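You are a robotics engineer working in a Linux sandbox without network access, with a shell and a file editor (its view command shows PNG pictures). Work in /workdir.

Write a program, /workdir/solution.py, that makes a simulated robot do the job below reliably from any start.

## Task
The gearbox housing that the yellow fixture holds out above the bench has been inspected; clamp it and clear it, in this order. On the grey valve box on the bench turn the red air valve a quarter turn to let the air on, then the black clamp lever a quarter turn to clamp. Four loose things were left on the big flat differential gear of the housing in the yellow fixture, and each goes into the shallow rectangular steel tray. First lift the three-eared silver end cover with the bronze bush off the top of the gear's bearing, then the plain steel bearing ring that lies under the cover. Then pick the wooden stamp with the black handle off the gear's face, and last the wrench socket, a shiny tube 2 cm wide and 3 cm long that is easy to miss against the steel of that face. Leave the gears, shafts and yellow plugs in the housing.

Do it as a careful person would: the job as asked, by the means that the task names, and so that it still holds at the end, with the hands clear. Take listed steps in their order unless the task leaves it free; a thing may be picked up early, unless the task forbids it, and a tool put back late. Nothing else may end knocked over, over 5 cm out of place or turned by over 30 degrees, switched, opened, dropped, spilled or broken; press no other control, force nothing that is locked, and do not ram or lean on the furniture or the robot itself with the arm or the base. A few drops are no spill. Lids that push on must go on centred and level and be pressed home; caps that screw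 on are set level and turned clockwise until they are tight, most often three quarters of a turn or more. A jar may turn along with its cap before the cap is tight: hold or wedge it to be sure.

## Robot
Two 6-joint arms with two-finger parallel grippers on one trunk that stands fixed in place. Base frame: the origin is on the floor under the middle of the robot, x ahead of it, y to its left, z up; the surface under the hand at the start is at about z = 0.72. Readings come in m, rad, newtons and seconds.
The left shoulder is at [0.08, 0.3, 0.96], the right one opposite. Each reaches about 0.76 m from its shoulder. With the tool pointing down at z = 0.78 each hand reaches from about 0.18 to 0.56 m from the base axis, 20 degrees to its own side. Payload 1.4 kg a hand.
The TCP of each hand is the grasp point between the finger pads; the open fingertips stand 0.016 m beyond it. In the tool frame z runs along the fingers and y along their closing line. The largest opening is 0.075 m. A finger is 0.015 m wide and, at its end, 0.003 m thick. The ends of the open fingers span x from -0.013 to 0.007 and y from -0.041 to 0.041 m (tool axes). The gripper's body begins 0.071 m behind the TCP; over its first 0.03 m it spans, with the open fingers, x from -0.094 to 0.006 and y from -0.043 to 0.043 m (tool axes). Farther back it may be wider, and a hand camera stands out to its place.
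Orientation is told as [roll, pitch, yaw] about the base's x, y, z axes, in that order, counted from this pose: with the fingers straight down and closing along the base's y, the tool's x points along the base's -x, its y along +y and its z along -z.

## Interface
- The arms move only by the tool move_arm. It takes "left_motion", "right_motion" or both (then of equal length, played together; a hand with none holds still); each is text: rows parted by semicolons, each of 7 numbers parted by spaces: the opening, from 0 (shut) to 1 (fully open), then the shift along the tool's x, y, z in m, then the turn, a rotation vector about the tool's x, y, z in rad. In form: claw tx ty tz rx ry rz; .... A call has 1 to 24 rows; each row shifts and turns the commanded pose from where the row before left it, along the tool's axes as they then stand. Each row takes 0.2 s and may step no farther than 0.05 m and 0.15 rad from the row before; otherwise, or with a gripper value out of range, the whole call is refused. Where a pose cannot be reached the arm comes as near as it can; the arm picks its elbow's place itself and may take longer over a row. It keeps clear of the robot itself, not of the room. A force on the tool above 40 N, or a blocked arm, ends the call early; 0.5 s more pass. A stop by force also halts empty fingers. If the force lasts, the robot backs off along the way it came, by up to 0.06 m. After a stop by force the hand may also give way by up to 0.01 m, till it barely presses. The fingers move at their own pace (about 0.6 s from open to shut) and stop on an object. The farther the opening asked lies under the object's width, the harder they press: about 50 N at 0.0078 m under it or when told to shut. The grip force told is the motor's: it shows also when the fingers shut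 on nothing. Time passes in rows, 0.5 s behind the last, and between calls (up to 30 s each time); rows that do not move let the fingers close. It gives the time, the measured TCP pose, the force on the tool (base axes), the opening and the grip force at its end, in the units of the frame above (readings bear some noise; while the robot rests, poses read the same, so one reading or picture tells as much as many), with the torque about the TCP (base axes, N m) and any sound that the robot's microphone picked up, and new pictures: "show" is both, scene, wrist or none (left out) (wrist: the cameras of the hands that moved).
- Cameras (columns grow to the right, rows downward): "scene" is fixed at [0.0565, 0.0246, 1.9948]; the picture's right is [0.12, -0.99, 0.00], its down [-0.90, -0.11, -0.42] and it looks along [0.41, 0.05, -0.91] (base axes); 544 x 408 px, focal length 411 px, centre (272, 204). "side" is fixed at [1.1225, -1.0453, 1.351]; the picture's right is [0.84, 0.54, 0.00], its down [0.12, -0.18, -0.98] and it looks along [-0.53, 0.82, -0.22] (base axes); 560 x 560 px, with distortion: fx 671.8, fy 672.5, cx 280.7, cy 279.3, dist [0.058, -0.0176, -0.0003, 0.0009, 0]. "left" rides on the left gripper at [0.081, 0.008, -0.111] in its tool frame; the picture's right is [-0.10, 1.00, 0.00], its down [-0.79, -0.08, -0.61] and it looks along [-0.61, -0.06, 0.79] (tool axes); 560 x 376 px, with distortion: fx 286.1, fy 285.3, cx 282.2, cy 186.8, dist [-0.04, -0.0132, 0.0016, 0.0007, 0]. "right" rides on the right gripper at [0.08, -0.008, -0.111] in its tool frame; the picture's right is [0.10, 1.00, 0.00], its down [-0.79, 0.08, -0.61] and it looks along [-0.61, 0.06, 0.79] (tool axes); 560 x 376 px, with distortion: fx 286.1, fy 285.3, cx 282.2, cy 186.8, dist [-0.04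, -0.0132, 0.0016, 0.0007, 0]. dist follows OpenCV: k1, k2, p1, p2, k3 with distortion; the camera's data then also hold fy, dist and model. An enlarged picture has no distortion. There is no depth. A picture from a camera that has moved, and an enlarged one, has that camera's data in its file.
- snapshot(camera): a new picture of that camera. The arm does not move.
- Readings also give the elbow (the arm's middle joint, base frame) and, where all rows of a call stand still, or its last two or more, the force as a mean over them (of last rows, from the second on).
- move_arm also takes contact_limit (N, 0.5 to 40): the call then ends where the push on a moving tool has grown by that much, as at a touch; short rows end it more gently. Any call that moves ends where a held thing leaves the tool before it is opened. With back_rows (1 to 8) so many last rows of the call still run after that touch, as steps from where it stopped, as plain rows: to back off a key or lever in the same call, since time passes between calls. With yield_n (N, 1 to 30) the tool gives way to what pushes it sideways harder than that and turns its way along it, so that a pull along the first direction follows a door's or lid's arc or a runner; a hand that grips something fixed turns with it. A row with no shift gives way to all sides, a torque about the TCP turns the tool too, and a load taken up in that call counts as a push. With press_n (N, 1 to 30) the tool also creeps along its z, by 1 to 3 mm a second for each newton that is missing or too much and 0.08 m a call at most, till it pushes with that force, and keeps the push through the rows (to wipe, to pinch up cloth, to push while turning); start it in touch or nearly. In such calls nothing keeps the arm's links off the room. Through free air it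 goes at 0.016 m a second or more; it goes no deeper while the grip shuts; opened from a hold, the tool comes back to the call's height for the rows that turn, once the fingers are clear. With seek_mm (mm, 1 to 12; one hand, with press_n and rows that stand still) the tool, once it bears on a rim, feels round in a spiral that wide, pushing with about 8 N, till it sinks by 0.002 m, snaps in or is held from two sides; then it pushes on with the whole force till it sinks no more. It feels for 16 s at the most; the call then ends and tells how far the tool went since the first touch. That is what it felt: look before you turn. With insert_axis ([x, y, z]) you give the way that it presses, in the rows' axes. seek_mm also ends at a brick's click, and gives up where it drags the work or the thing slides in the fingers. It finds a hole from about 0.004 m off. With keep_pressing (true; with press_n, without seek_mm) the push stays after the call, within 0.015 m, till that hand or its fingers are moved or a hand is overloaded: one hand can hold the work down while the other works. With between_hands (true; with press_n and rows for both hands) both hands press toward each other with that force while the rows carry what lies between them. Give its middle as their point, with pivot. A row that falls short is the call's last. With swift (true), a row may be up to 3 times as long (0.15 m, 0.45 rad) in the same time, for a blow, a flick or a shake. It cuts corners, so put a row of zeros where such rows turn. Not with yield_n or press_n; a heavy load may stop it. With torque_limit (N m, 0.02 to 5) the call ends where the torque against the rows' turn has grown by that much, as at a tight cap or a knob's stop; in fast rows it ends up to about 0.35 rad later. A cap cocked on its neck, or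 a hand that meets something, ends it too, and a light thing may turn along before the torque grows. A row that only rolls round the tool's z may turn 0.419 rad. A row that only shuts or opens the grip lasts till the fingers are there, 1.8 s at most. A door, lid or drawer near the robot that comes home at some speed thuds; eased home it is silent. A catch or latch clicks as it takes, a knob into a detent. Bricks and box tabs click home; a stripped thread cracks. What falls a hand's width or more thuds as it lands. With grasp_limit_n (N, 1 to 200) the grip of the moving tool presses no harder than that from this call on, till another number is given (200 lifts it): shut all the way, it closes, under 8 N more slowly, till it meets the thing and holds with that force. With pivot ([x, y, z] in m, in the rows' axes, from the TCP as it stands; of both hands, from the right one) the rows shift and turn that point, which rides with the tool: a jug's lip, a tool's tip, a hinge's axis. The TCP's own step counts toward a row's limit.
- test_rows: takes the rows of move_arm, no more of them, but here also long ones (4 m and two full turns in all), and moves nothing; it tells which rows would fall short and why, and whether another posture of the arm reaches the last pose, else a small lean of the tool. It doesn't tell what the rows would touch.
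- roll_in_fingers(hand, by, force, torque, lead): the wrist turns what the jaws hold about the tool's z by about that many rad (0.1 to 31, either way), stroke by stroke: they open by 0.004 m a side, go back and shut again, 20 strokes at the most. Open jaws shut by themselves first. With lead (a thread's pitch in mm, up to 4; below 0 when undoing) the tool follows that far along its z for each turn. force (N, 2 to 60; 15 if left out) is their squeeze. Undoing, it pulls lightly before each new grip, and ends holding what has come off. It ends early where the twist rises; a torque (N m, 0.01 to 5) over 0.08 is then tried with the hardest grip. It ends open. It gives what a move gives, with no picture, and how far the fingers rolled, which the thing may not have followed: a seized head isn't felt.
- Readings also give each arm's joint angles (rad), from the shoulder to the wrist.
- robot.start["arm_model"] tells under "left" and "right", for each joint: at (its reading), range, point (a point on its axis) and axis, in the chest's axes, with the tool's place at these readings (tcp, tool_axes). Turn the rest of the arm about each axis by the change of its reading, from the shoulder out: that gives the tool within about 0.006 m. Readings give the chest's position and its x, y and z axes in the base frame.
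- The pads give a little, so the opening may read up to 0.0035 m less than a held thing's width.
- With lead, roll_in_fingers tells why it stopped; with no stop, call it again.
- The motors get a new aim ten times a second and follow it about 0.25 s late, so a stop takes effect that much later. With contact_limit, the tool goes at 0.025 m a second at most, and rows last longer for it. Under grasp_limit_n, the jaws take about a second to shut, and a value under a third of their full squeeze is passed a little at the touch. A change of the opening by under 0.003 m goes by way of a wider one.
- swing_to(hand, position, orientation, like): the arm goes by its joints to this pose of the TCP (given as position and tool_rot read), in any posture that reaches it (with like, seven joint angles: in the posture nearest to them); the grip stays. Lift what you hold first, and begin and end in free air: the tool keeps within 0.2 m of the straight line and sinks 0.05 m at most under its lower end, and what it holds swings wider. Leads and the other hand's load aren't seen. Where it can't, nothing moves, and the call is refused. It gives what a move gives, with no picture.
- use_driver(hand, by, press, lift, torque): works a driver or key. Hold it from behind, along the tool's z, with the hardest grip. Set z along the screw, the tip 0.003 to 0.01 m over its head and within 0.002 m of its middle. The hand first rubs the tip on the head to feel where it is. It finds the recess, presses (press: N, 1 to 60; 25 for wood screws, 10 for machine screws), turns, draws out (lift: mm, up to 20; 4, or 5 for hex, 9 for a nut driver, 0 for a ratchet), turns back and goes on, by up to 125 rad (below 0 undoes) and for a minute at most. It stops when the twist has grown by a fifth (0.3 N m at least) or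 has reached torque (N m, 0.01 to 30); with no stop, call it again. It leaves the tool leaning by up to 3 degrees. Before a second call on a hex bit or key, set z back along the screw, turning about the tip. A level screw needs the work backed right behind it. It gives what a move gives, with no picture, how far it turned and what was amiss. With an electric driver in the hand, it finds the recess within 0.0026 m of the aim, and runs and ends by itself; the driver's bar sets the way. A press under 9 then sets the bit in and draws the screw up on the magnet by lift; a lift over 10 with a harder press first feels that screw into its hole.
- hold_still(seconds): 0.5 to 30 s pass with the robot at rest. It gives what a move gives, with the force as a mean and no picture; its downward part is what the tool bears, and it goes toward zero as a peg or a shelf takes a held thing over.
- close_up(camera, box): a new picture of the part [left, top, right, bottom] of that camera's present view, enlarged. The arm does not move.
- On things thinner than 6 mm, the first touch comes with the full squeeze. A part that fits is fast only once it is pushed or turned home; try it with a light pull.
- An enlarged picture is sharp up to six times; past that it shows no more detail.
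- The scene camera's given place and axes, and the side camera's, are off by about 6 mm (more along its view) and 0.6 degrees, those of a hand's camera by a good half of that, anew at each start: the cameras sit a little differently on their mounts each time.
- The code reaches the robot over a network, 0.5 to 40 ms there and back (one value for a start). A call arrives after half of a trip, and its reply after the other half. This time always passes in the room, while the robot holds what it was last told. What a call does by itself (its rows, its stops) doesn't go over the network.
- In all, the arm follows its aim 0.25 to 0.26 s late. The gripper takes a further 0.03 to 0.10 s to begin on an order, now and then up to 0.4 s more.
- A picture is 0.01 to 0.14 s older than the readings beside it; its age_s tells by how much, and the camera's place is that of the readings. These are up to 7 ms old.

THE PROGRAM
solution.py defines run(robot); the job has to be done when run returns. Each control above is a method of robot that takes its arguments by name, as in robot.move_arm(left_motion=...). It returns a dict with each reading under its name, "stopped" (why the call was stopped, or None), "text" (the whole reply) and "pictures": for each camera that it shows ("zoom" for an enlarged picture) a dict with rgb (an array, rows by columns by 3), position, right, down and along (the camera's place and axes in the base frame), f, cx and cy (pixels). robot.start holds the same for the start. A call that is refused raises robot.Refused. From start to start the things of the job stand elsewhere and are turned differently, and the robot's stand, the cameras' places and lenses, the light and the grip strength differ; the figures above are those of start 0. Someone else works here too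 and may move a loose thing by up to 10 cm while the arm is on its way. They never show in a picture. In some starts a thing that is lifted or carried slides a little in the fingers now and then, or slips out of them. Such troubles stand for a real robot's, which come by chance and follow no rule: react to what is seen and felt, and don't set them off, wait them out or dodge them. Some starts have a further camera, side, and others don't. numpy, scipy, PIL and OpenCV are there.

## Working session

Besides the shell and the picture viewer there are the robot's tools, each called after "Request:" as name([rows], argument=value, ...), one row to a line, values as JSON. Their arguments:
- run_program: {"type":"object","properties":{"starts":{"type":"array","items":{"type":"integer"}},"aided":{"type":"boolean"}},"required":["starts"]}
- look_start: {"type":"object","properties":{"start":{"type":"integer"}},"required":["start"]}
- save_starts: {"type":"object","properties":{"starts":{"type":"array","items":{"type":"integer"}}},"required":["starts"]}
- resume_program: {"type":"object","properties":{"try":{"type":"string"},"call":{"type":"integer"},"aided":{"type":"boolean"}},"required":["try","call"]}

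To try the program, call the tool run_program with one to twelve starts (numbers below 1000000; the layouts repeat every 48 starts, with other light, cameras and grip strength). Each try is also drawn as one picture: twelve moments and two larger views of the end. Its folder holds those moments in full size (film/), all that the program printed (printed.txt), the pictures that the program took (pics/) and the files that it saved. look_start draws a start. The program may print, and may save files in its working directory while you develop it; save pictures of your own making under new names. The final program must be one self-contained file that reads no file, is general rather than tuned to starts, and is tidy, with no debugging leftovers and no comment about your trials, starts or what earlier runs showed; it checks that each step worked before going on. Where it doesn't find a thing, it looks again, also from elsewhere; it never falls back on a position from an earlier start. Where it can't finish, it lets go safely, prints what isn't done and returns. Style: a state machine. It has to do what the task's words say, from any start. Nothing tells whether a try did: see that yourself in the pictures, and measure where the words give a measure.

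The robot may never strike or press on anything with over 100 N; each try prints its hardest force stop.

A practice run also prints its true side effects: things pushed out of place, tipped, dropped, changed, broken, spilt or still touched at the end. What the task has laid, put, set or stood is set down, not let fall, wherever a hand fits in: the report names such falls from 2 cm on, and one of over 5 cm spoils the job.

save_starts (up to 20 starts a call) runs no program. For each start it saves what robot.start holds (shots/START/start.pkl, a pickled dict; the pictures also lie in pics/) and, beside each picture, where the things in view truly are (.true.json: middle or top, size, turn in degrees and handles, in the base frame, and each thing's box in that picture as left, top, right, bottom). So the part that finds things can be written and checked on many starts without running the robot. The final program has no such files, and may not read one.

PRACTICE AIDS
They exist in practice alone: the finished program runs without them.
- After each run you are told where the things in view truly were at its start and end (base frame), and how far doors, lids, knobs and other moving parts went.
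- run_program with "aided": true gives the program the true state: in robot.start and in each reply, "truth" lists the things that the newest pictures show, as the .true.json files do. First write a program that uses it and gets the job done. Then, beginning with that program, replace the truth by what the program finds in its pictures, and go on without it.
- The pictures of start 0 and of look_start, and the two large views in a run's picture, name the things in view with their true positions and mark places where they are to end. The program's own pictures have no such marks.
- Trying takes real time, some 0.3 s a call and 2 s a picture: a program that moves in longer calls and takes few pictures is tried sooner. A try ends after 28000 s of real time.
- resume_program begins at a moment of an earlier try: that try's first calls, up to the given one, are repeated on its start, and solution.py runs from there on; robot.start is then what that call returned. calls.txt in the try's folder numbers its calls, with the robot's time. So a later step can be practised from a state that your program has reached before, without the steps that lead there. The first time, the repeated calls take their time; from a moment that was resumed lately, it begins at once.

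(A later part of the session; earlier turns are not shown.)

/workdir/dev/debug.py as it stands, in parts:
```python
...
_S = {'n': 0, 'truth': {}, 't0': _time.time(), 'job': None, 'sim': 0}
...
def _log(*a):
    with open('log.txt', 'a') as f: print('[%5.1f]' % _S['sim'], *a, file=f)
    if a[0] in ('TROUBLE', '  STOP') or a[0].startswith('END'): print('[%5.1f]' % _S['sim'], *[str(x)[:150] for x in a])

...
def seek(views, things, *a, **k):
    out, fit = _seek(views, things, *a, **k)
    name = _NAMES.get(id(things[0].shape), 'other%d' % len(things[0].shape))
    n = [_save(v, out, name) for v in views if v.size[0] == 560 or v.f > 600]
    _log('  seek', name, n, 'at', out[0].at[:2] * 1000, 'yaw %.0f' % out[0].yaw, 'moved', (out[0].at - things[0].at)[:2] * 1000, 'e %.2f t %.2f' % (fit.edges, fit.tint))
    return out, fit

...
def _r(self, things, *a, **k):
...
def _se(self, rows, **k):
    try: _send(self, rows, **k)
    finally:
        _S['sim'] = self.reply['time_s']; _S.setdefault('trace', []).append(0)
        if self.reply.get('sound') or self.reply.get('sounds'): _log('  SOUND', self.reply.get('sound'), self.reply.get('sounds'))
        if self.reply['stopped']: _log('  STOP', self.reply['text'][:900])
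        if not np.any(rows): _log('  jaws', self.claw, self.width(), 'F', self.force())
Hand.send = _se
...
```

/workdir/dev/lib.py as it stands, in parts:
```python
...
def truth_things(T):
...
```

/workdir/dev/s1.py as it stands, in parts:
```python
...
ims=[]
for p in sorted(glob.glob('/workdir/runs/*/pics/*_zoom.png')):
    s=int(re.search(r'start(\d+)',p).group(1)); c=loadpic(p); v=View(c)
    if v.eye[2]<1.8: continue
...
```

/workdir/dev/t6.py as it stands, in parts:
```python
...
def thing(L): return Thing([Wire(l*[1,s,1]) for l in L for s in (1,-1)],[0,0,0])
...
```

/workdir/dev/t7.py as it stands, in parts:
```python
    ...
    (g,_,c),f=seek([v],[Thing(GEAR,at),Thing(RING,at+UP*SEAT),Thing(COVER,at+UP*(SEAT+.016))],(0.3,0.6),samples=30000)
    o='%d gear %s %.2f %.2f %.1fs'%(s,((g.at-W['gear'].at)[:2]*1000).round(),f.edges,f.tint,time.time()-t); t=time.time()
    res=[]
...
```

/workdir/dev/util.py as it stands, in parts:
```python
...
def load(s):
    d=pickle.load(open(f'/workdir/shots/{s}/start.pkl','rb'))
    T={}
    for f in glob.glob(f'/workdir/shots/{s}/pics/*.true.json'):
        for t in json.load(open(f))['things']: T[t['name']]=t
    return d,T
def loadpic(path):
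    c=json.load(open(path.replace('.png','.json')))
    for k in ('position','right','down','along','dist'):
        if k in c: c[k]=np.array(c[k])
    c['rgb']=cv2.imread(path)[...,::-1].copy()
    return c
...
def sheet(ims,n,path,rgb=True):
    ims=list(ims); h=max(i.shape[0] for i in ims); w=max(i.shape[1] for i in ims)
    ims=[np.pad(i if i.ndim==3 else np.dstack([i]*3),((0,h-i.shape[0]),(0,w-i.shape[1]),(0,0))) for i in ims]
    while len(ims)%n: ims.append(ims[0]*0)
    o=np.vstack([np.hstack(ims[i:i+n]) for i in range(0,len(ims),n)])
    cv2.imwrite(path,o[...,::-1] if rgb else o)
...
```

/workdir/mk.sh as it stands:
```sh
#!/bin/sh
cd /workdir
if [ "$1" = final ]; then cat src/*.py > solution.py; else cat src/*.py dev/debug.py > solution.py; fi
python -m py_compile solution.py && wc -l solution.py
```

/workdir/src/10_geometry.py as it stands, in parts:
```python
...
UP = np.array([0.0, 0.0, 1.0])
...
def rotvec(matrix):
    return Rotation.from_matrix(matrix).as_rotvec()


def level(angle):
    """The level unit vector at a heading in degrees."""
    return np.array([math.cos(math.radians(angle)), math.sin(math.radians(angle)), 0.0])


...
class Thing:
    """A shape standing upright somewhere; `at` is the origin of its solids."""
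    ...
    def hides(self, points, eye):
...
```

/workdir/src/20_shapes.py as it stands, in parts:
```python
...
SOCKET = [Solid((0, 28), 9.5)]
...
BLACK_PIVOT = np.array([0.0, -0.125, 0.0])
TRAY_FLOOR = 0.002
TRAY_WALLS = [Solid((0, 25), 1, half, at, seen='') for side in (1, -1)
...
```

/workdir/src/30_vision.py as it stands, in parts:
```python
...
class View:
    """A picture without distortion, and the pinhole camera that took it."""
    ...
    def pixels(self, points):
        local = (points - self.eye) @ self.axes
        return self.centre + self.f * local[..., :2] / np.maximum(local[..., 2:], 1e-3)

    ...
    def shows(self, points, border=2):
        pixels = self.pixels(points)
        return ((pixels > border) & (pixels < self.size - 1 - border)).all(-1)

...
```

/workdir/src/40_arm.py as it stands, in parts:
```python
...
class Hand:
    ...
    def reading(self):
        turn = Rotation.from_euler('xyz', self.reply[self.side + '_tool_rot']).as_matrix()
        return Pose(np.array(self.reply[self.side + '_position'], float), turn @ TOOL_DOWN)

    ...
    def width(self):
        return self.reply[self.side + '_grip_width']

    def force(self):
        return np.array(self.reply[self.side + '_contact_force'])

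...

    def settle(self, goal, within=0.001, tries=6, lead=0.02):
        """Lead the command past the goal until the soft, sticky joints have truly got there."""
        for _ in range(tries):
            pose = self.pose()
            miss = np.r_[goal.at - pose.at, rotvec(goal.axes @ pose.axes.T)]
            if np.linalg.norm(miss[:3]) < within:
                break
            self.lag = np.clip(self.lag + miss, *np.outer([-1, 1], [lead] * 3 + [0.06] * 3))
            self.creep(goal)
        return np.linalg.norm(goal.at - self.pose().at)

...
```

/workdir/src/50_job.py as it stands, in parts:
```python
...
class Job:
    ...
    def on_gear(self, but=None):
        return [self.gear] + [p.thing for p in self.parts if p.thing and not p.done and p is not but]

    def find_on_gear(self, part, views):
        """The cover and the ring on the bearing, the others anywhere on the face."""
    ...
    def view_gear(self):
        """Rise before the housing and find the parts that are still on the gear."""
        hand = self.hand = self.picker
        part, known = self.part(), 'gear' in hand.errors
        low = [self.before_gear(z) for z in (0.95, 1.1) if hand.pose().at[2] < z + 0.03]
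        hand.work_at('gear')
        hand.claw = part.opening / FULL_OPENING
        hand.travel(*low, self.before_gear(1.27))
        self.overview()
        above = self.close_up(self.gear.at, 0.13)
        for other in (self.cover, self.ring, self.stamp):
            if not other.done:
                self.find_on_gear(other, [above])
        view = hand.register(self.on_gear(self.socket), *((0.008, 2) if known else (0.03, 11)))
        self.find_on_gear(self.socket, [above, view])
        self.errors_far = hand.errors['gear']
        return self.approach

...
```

View /tmp/v/a.png

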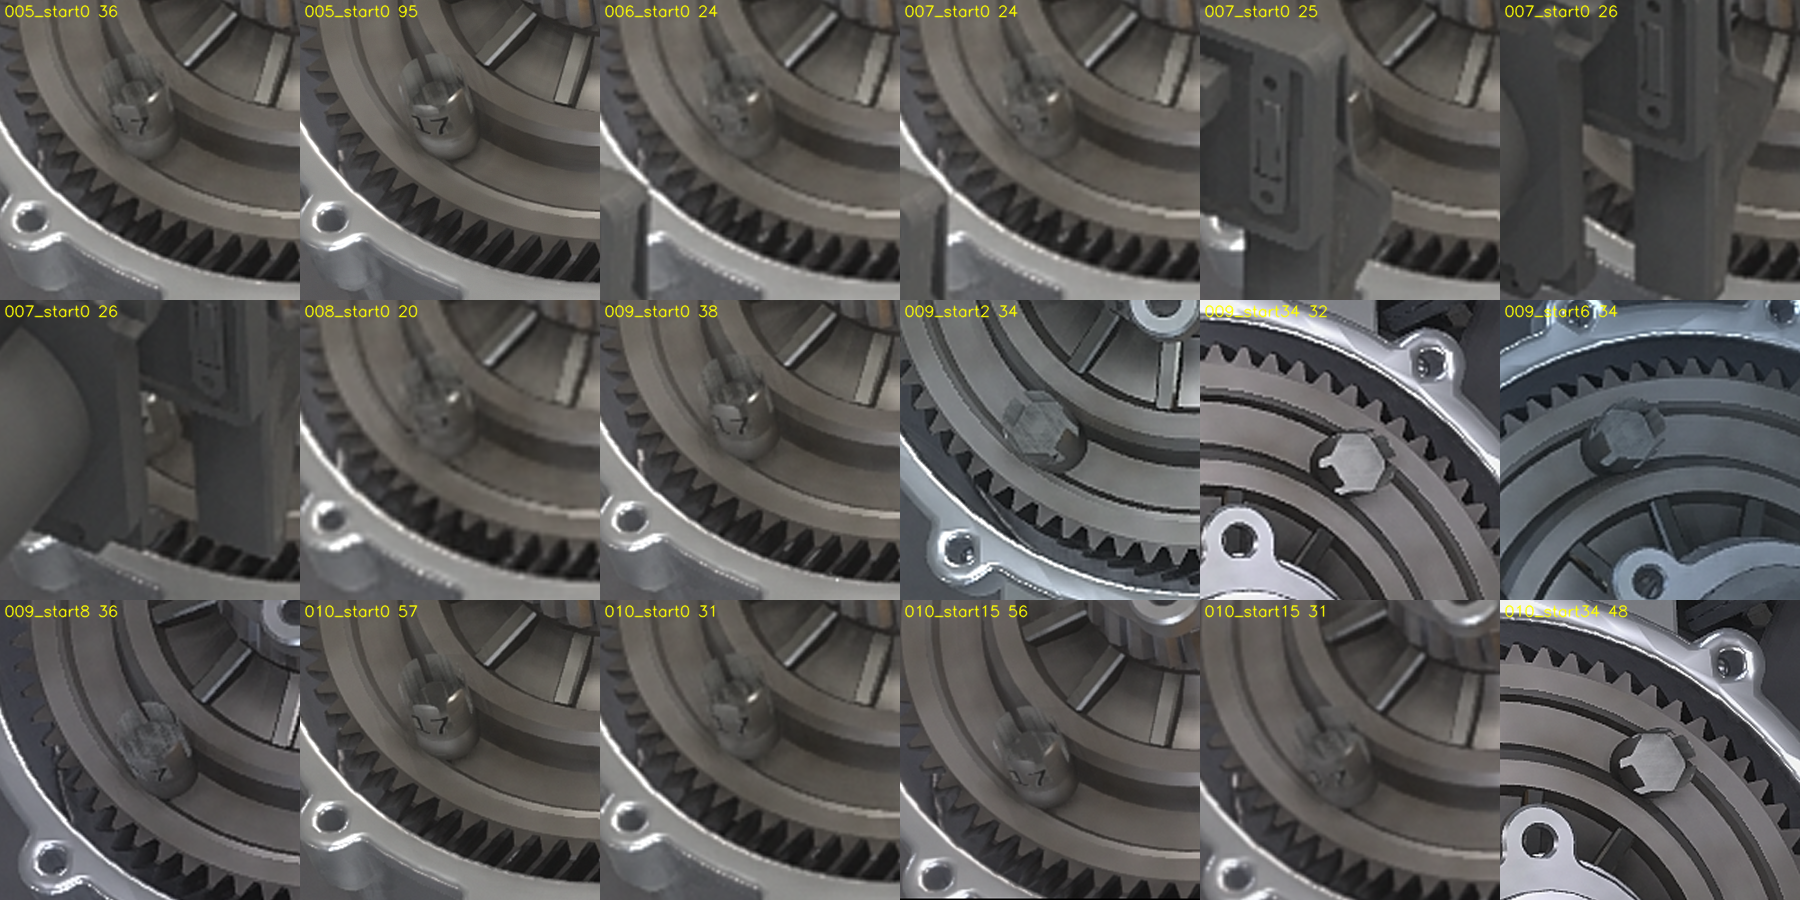

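```bash
cd /workdir/dev; cat > s2.py <<'E'
from lib import *
import re
def odd_spot(view, gear, others):
    radii = np.arange(0.057, 0.0895, 0.001)
    face = (gear.at + np.array([level(angle) for angle in np.arange(0, 360, 0.75)])[:, None] * radii[:, None]
            + UP * np.interp(radii, [0.062, 0.065], [0.0095, 0.0005])[:, None])
    tone = cv2.remap(cv2.GaussianBlur(view.tone, (0, 0), 0.8), np.float32(view.pixels(face)), None, cv2.INTER_LINEAR)
    steps = np.abs(2 * tone - np.roll(tone, 2, 0) - np.roll(tone, -2, 0)).mean(2)
    hidden = np.any([thing.hides(face.reshape(-1, 3), view.eye) for thing in (gear, *others)], axis=0)
    steps = np.clip(steps / np.median(steps, axis=0).clip(np.median(steps)) - 2, 0, 4)
    steps[cv2.dilate(np.uint8(hidden).reshape(steps.shape), np.ones((9, 7))) > 0] = 0
    slopes = (view.eye - face) / (view.eye - face)[..., 2:]
    grid = np.arange(-0.1005, 0.101, 0.001)
    votes = sum(np.histogram2d(*(face - gear.at + slopes * (height + gear.at[2] - face[..., 2:])).reshape(-1, 3).T[:2], grid,
                               weights=steps.ravel())[0] for height in np.linspace(0.004, 0.024, 5)) / 5
    votes = cv2.GaussianBlur(votes, (0, 0), 5)
    k=np.array(np.unravel_index(votes.argmax(), votes.shape))
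    at=gear.at + np.r_[grid[k] + 0.0005, 0]
    v2=votes.copy(); v2[max(k[0]-25,0):k[0]+25,max(k[1]-25,0):k[1]+25]=0
    return at, votes.max(), v2.max(), steps, votes
ims=[]
for p in sorted(glob.glob('/workdir/runs/*/pics/*_zoom.png')):
    s=int(re.search(r'start(\d+)',p).group(1)); c=loadpic(p); v=View(c)
    if v.eye[2]<1.8 or '007_' in p: continue
    T=truth_things(load(s)[1]); so=T['socket']
    if not v.shows(T['gear'].at+np.array([level(a)*.09 for a in range(0,360,30)]),0).all(): continue
    th,fit=seek([v],[T[k] for k in ('gear','ring','cover','stamp','socket')],0.025,3,samples=4000)
    t=time.time(); at,a,b,steps,votes=odd_spot(v,th[0],th[1:4]); t=time.time()-t
    (s2,),f2=seek([v],[Thing(SOCKET,at)],0.003,0,th[:4],500)
    print(p[14:],'%.0f'%v.f,(at-th[4].at)*1000,'%.2f %.2f'%(a,b),'refined',(s2.at-th[4].at)*1000,'%.2f'%f2.edges,'%.2fs'%t)
    ims.append(np.uint8(steps.T*60).repeat(2,0))
sheet(ims,3,'/tmp/v/a.png')
E
python s2.py
```

```text
005_start0/pics/001_zoom.png 1498 [124.3359 -71.4875   0.    ] 2.46 2.35 refined [117.2907 -69.8191   0.    ] 0.33 0.26s
008_start0/pics/053_zoom.png 834 [124.2417 -71.6322   0.    ] 2.39 1.59 refined [117.528  -69.1175   0.    ] 0.21 0.27s
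009_start0/pics/001_zoom.png 1564 [124.2933 -71.553    0.    ] 2.41 2.38 refined [117.1978 -70.0944   0.    ] 0.32 0.25s
009_start2/pics/001_zoom.png 1412 [98.7394  5.6086  0.    ] 3.52 2.31 refined [100.9989   1.9125   0.    ] 0.48 0.24s
009_start34/pics/001_zoom.png 1326 [-2.1269 -8.1913  0.    ] 2.66 1.01 refined [-0.0465 -0.514   0.    ] 0.38 0.24s
009_start6/pics/001_zoom.png 1390 [92.9253  9.8873  0.    ] 3.35 2.40 refined [91.2333  2.8779  0.    ] 0.69 0.23s
009_start8/pics/001_zoom.png 1488 [111.2916 -75.5556   0.    ] 2.86 2.24 refined [105.6935 -70.8779   0.    ] 0.56 0.24s
010_start0/pics/004_zoom.png 2330 [124.2606 -71.6032   0.    ] 2.45 2.42 refined [116.9621 -69.7065   0.    ] 0.38 0.26s
010_start0/pics/005_zoom.png 1280 [124.3114 -71.5251   0.    ] 2.46 1.96 refined [116.3642 -70.0603   0.    ] 0.35 0.32s
010_start15/pics/004_zoom.png 2299 [-6.5218 -4.7783  0.    ] 2.33 2.07 refined [-2.8538  0.6008  0.    ] 0.30 0.37s
010_start15/pics/005_zoom.png 1277 [118.6807 -73.4789   0.    ] 2.30 2.00 refined [109.7094 -71.4924   0.    ] 0.43 0.34s
010_start34/pics/005_zoom.png 1089 [-1.8607 -7.7886  0.    ] 2.59 0.97 refined [ 0.0924 -0.6856  0.    ] 0.29 0.41s
011_start0/pics/002_zoom.png 1249 [124.2362 -71.6406   0.    ] 2.53 2.00 refined [116.6262 -70.0773   0.    ] 0.31 0.37s
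012_start0/pics/002_zoom.png 1249 [124.1999 -71.6961   0.    ] 2.52 2.08 refined [116.8654 -69.7792   0.    ] 0.30 0.33s
012_start0/pics/072_zoom.png 1644 [124.3987 -71.3906   0.    ] 2.46 2.37 refined [116.919  -70.3382   0.    ] 0.32 0.36s
012_start0/pics/117_zoom.png 1644 [-2.5426 -0.2998  0.    ] 2.58 0.72 refined [-1.9212  3.6417  0.    ] 0.22 0.32s
012_start0/pics/164_zoom.png 1644 [-1.6229 -0.424   0.    ] 2.73 0.67 refined [-1.8305  3.8824  0.    ] 0.23 0.37s
012_start0/pics/214_zoom.png 1644 [131.6122 -63.5805   0.    ] 1.59 1.48 refined [131.5094 -65.0851   0.    ] 0.27 0.25s
```

View /tmp/v/a.png

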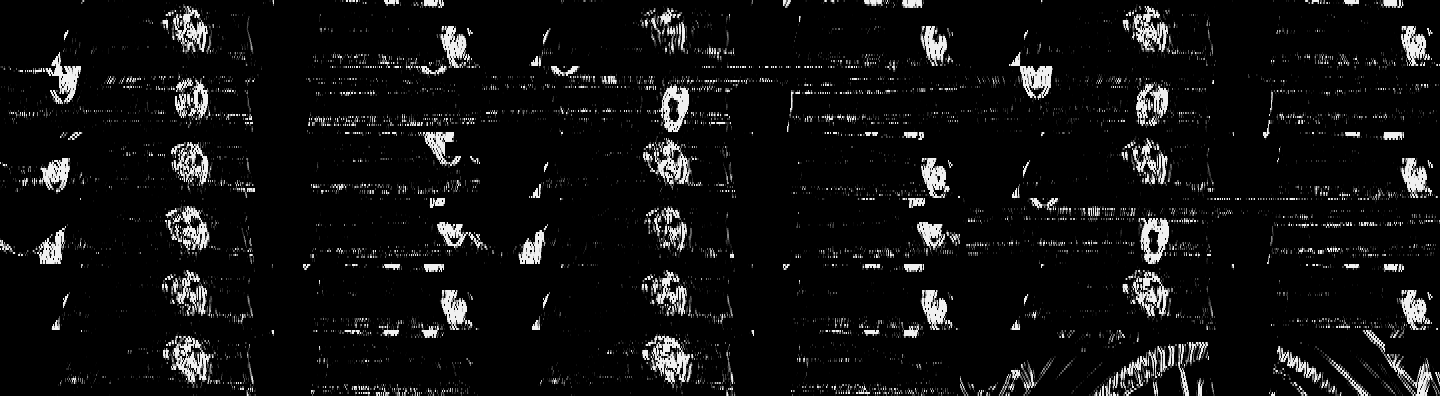

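```bash
cd /workdir; python - <<'E'
import re
p='src/30_vision.py'; s=open(p).read()
s+='''

def odd_spot(view, gear, others):
    """Where a small upright thing breaks the circles of the gear's turned face, and how clearly."""
    radii = np.arange(0.057, 0.0895, 0.001)
    face = (gear.at + np.array([level(angle) for angle in np.arange(0, 360, 0.75)])[:, None] * radii[:, None]
            + UP * np.interp(radii, [0.062, 0.065], [0.0095, 0.0005])[:, None])
    tone = cv2.remap(cv2.GaussianBlur(view.tone, (0, 0), 0.8), np.float32(view.pixels(face)), None, cv2.INTER_LINEAR)
    steps = np.abs(2 * tone - np.roll(tone, 2, 0) - np.roll(tone, -2, 0)).mean(2)
    steps = np.clip(steps / np.maximum(np.median(steps, axis=0), np.median(steps) + 1e-4) - 2, 0, 4)
    face = face.reshape(-1, 3)
    hidden = np.any([thing.hides(face, view.eye) for thing in (gear, *others)], axis=0)
    steps[cv2.dilate(np.uint8(hidden).reshape(steps.shape), np.ones((9, 7))) > 0] = 0
    slopes, grid = (view.eye - face) / (view.eye - face)[:, 2:], np.arange(-0.1005, 0.101, 0.001)
    votes = [np.histogram2d(*(face - gear.at + slopes * (z - face[:, 2:])).T[:2], grid, weights=steps.ravel())[0]
             for z in gear.at[2] + np.linspace(0.004, 0.024, 5)]
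    votes = cv2.GaussianBlur(np.mean(votes, axis=0), (0, 0), 5)
    return gear.at + np.r_[grid[list(np.unravel_index(votes.argmax(), votes.shape))] + 0.0005, 0], votes.max()
'''
open(p,'w').write(s)
p='src/20_shapes.py'; s=open(p).read()
s=s.replace("TRAY_FLOOR = 0.002","TRAY_FLOOR = 0.004")
open(p,'w').write(s)
p='src/50_job.py'; s=open(p).read()
s=s.replace('''        self.find_on_gear(self.socket, [above, view])
        self.errors_far = hand.errors['gear']
''','''        if self.cover.done:
            at, clearness = odd_spot(above, self.gear, self.on_gear(self.socket)[1:])
            (self.socket.thing,), _ = seek([above, view], [Thing(SOCKET, at)], 0.003, 0, self.on_gear(self.socket), 500)
''')
open(p,'w').write(s)
p='dev/debug.py'; s=open(p).read()
s=s.replace("""        if not np.any(rows): _log(""","""        _r = self.reading()
        with open('moves.txt', 'a') as f: print('[%5.1f]' % _S['sim'], self.side, len(rows), 'cmd', self.command.at * 1000, 'read-cmd', (_r.at - self.command.at) * 1000, np.degrees(rotvec(_r.axes @ self.command.axes.T)), 'F', self.force(), 'w %.1f' % (self.width() * 1000), np.round(self.reply[self.side + '_joint angles'], 2).tolist(), repr([l for l in self.reply['text'].split('\\n') if not l.startswith(('left_', 'right_', 'chest', 'time_s'))]), file=f)
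        if not np.any(rows): _log(""")
open(p,'w').write(s)
p='src/40_arm.py'; s=open(p).read()
s=s.replace("lead=0.02)","lead=0.04)")
open(p,'w').write(s)
E
./mk.sh
```

```text
994 solution.py
```

Request:
run_program(starts=[0,8,15], aided=true)

```text
start 0: the program ran to its end; ended at 281 s after 198 calls; force stops 0; side effects: none; picture: runs/013_start0/film.png
truly, at the start (base frame, m): red air valve middle [0.58, -0.146, 0.794], turned to 0.0 degrees (shut 0.0, open 90.0); black clamp lever middle [0.596, -0.255, 0.794], turned to 90.0 degrees (shut 0.0, open 90.0); bearing end cover middle [0.63, 0.246, 1.227], turned -90.0 degrees; steel drip tray middle [0.365, -0.03, 0.732], turned -38.0 degrees; bearing outer ring middle [0.627, 0.249, 1.209], turned -90.0 degrees; inspection stamp middle [0.558, 0.208, 1.195], turned -59.0 degrees; socket middle [0.565, 0.29, 1.175], turned -90.0 degrees; taper roller bearing middle [0.56, 0.31, 0.735], turned -90.0 degrees; taper roller bearing middle [0.56, 0.23, 0.735], turned -60.0 degrees; taper roller bearing middle [0.56, 0.15, 0.735], turned -30.0 degrees; blue parts tray middle [0.61, 0.19, 0.729], turned -90.0 degrees; plugs drawer middle [0.386, -0.07, 0.597], slid to 0.0 (shut 0.0, open 0.36); taper roller bearing middle [0.56, 0.07, 0.735], turned 0.0 degrees; bolts drawer middle [0.386, -0.57, 0.597], slid to 0.0 (shut 0.0, open 0.36); differential gear middle [0.627, 0.249, 1.111], turned -39.0 degrees; gauge plunger middle [0.64, -0.63, 0.801], slid to -0.0 (shut 0.0, open 0.037)
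truly, at the end (base frame, m): red air valve middle [0.596, -0.13, 0.794], turned to 90.0 degrees (shut 0.0, open 90.0); black clamp lever middle [0.58, -0.271, 0.794], turned to -0.0 degrees (shut 0.0, open 90.0); bearing end cover middle [0.357, -0.08, 0.734], turned -131.0 degrees; steel drip tray middle [0.365, -0.03, 0.732], turned -38.0 degrees; bearing outer ring middle [0.375, 0.016, 0.732], turned -63.0 degrees; inspection stamp middle [0.437, -0.001, 0.758], turned -97.0 degrees; socket middle [0.565, 0.29, 1.175], turned -90.0 degrees; differential gear middle [0.627, 0.249, 1.111], turned -39.0 degrees; short-pinion output shaft middle [0.682, 0.135, 1.082], turned -22.0 degrees; wide-gear output shaft middle [0.758, 0.261, 1.079], turned -5.0 degrees; gearbox housing middle [0.706, 0.218, 1.061], turned -39.0 degrees; input shaft middle [0.786, 0.173, 1.125], turned 12.0 degrees; yellow dust plug middle [0.743, 0.053, 1.151], turned -66.0 degrees; yellow dust plug middle [0.857, 0.227, 1.151], turned -66.0 degrees; bolts drawer middle [0.386, -0.57, 0.597], slid to 0.0 (shut 0.0, open 0.36); gauge lifting lever middle [0.645, -0.674, 0.858], turned to -0.0 degrees (shut 0.0, open 60.0)
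truly, parts that move: red air valve turns from 0 (shut) to 90 (open) degrees: 0 at the start, 0 to 90 on the way, 90 at the end; black clamp lever turns from 0 (shut) to 90 (open) degrees: 90 at the start, -0 to 90 on the way, -0 at the end; plugs drawer slides from 0 (shut) to 360 (open) mm: 0 at the start, 0 to 0 on the way, 0 at the end; bolts drawer slides from 0 (shut) to 360 (open) mm: 0 at the start, 0 to 0 on the way, 0 at the end; gauge plunger slides from 0 (shut) to 37 (open) mm: -0 at the start, -0 to -0 on the way, -0 at the end; gauge lifting lever turns from 0 (shut) to 60 (open) degrees: -0 at the start, -0 to -0 on the way, -0 at the end; bronze bush slides from 0 (shut) to 11 (open) mm: 0 at the start, 0 to 0 on the way, 0 at the end; yellow clamp jaw slides from -3 (shut) to 40 (open) mm: 0.7 at the start, 0.7 to 0.7 on the way, 0.7 at the end
[280.5] TROUBLE the socket is not where it was
[280.5] END real 296

start 8: the program ran to its end; ended at 113 s after 83 calls; force stops 0; side effects: end cover is still touched; picture: runs/013_start8/film.png
truly, at the start (base frame, m): red air valve middle [0.53, -0.146, 0.794], turned to 0.0 degrees (shut 0.0, open 90.0); black clamp lever middle [0.546, -0.255, 0.794], turned to 90.0 degrees (shut 0.0, open 90.0); bearing end cover middle [0.58, 0.246, 1.227], turned -90.0 degrees; steel drip tray middle [0.307, -0.179, 0.732], turned -163.0 degrees; bearing outer ring middle [0.577, 0.249, 1.209], turned -90.0 degrees; inspection stamp middle [0.508, 0.208, 1.195], turned -59.0 degrees; socket middle [0.515, 0.29, 1.175], turned -90.0 degrees; taper roller bearing middle [0.51, 0.31, 0.735], turned -90.0 degrees; taper roller bearing middle [0.51, 0.23, 0.735], turned -60.0 degrees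; taper roller bearing middle [0.51, 0.15, 0.735], turned -30.0 degrees; blue parts tray middle [0.56, 0.19, 0.729], turned -90.0 degrees; taper roller bearing middle [0.51, 0.07, 0.735], turned 0.0 degrees; differential gear middle [0.577, 0.249, 1.111], turned -39.0 degrees; plugs drawer middle [0.336, -0.07, 0.597], slid to 0.0 (shut 0.0, open 0.36); gauge plunger middle [0.59, -0.63, 0.801], slid to -0.0 (shut 0.0, open 0.037); bolts drawer middle [0.336, -0.57, 0.597], slid to 0.0 (shut 0.0, open 0.36)
truly, at the end (base frame, m): red air valve middle [0.546, -0.13, 0.794], turned to 90.0 degrees (shut 0.0, open 90.0); black clamp lever middle [0.53, -0.271, 0.794], turned to -0.0 degrees (shut 0.0, open 90.0); bearing end cover middle [0.555, 0.248, 1.23], turned -89.0 degrees; steel drip tray middle [0.307, -0.179, 0.732], turned -163.0 degrees; bearing outer ring middle [0.577, 0.249, 1.209], turned -90.0 degrees; inspection stamp middle [0.508, 0.209, 1.195], turned -59.0 degrees; socket middle [0.515, 0.29, 1.175], turned -90.0 degrees; bronze bush middle [0.556, 0.248, 1.241], slid to 0.0 (shut 0.0, open 0.011); differential gear middle [0.577, 0.249, 1.111], turned -39.0 degrees; short-pinion output shaft middle [0.632, 0.135, 1.082], turned -22.0 degrees; wide-gear output shaft middle [0.708, 0.261, 1.079], turned -5.0 degrees; gearbox housing middle [0.656, 0.218, 1.061], turned -39.0 degrees; yellow dust plug middle [0.693, 0.053, 1.151], turned -66.0 degrees; input shaft middle [0.736, 0.173, 1.125], turned 12.0 degrees; yellow dust plug middle [0.807, 0.227, 1.151], turned -66.0 degrees; yellow clamp jaw middle [0.854, 0.12, 1.191], slid to 0.0007 (shut -0.003, open 0.04)
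truly, parts that move: red air valve turns from 0 (shut) to 90 (open) degrees: 0 at the start, 0 to 90 on the way, 90 at the end; black clamp lever turns from 0 (shut) to 90 (open) degrees: 90 at the start, -0 to 90 on the way, -0 at the end; plugs drawer slides from 0 (shut) to 360 (open) mm: 0 at the start, 0 to 0 on the way, 0 at the end; gauge plunger slides from 0 (shut) to 37 (open) mm: -0 at the start, -0 to -0 on the way, -0 at the end; bolts drawer slides from 0 (shut) to 360 (open) mm: 0 at the start, 0 to 0 on the way, 0 at the end; gauge lifting lever turns from 0 (shut) to 60 (open) degrees: -0 at the start, -0 to -0 on the way, -0 at the end; bronze bush slides from 0 (shut) to 11 (open) mm: 0 at the start, 0 to 0 on the way, 0 at the end; yellow clamp jaw slides from -3 (shut) to 40 (open) mm: 0.7 at the start, 0.7 to 0.7 on the way, 0.7 at the end
[112.7]   STOP time_s: 112.7
left_position: [0.5331, 0.2472, 1.2804]
left_tool_rot: [0.094, -1.428, -0.224]
left_contact_force: [-2.1, -0.1, -3.1]
left_torque: [-0.0
[112.7] TROUBLE the left arm was stopped: stopped in row 7 (left hand): the arm was blocked; the commanded pose is now the measured one
[112.7] END real 126

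start 15: the program ran to its end; ended at 113 s after 78 calls; force stops 0; side effects: housing is still touched; picture: runs/013_start15/film.png
truly, at the start (base frame, m): red air valve middle [0.63, -0.096, 0.794], turned to 0.0 degrees (shut 0.0, open 90.0); black clamp lever middle [0.646, -0.205, 0.794], turned to 90.0 degrees (shut 0.0, open 90.0); bearing end cover middle [0.68, 0.296, 1.227], turned -90.0 degrees; steel drip tray middle [0.373, 0.033, 0.732], turned 17.0 degrees; bearing outer ring middle [0.677, 0.299, 1.209], turned -90.0 degrees; inspection stamp middle [0.608, 0.258, 1.195], turned -59.0 degrees; socket middle [0.615, 0.34, 1.175], turned -90.0 degrees; taper roller bearing middle [0.61, 0.28, 0.735], turned -60.0 degrees; taper roller bearing middle [0.61, 0.36, 0.735], turned -90.0 degrees; taper roller bearing middle [0.61, 0.2, 0.735], turned -30.0 degrees; blue parts tray middle [0.66, 0.24, 0.729], turned -90.0 degrees; taper roller bearing middle [0.61, 0.12, 0.735], turned 0.0 degrees; bolts drawer middle [0.436, -0.52, 0.597], slid to 0.0 (shut 0.0, open 0.36); differential gear middle [0.677, 0.299, 1.111], turned -39.0 degrees; gauge power key middle [0.678, -0.58, 0.855], slid to -0.0 (shut 0.0, open 0.002); plugs drawer middle [0.436, -0.02, 0.597], slid to 0.0 (shut 0.0, open 0.36)
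truly, at the end (base frame, m): red air valve middle [0.646, -0.08, 0.794], turned to 90.0 degrees (shut 0.0, open 90.0); black clamp lever middle [0.63, -0.221, 0.794], turned to -0.0 degrees (shut 0.0, open 90.0); bearing end cover middle [0.68, 0.296, 1.227], turned -90.0 degrees; steel drip tray middle [0.373, 0.033, 0.732], turned 17.0 degrees; bearing outer ring middle [0.677, 0.299, 1.209], turned -90.0 degrees; inspection stamp middle [0.608, 0.259, 1.195], turned -59.0 degrees; socket middle [0.615, 0.34, 1.175], turned -90.0 degrees; bronze bush middle [0.68, 0.296, 1.238], slid to 0.0 (shut 0.0, open 0.011); differential gear middle [0.677, 0.299, 1.111], turned -39.0 degrees; short-pinion output shaft middle [0.732, 0.185, 1.082], turned -22.0 degrees; wide-gear output shaft middle [0.808, 0.311, 1.079], turned -5.0 degrees; gearbox housing middle [0.756, 0.268, 1.061], turned -39.0 degrees; yellow dust plug middle [0.793, 0.103, 1.151], turned -66.0 degrees; input shaft middle [0.836, 0.223, 1.125], turned 12.0 degrees; yellow dust plug middle [0.907, 0.277, 1.151], turned -66.0 degrees; yellow clamp jaw middle [0.954, 0.17, 1.191], slid to 0.0007 (shut -0.003, open 0.04)
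truly, parts that move: red air valve turns from 0 (shut) to 90 (open) degrees: 0 at the start, 0 to 90 on the way, 90 at the end; black clamp lever turns from 0 (shut) to 90 (open) degrees: 90 at the start, -0 to 90 on the way, -0 at the end; bolts drawer slides from 0 (shut) to 360 (open) mm: 0 at the start, 0 to 0 on the way, 0 at the end; gauge power key slides from 0 (shut) to 2 (open) mm: -0 at the start, -0 to -0 on the way, -0 at the end; plugs drawer slides from 0 (shut) to 360 (open) mm: 0 at the start, 0 to 0 on the way, 0 at the end; gauge plunger slides from 0 (shut) to 37 (open) mm: -0 at the start, -0 to -0 on the way, -0 at the end; gauge lifting lever turns from 0 (shut) to 60 (open) degrees: -0 at the start, -0 to -0 on the way, -0 at the end; bronze bush slides from 0 (shut) to 11 (open) mm: 0 at the start, 0 to 0 on the way, 0 at the end
[112.8] TROUBLE the left hand does not recognise what is before it
[112.8] END real 131
```

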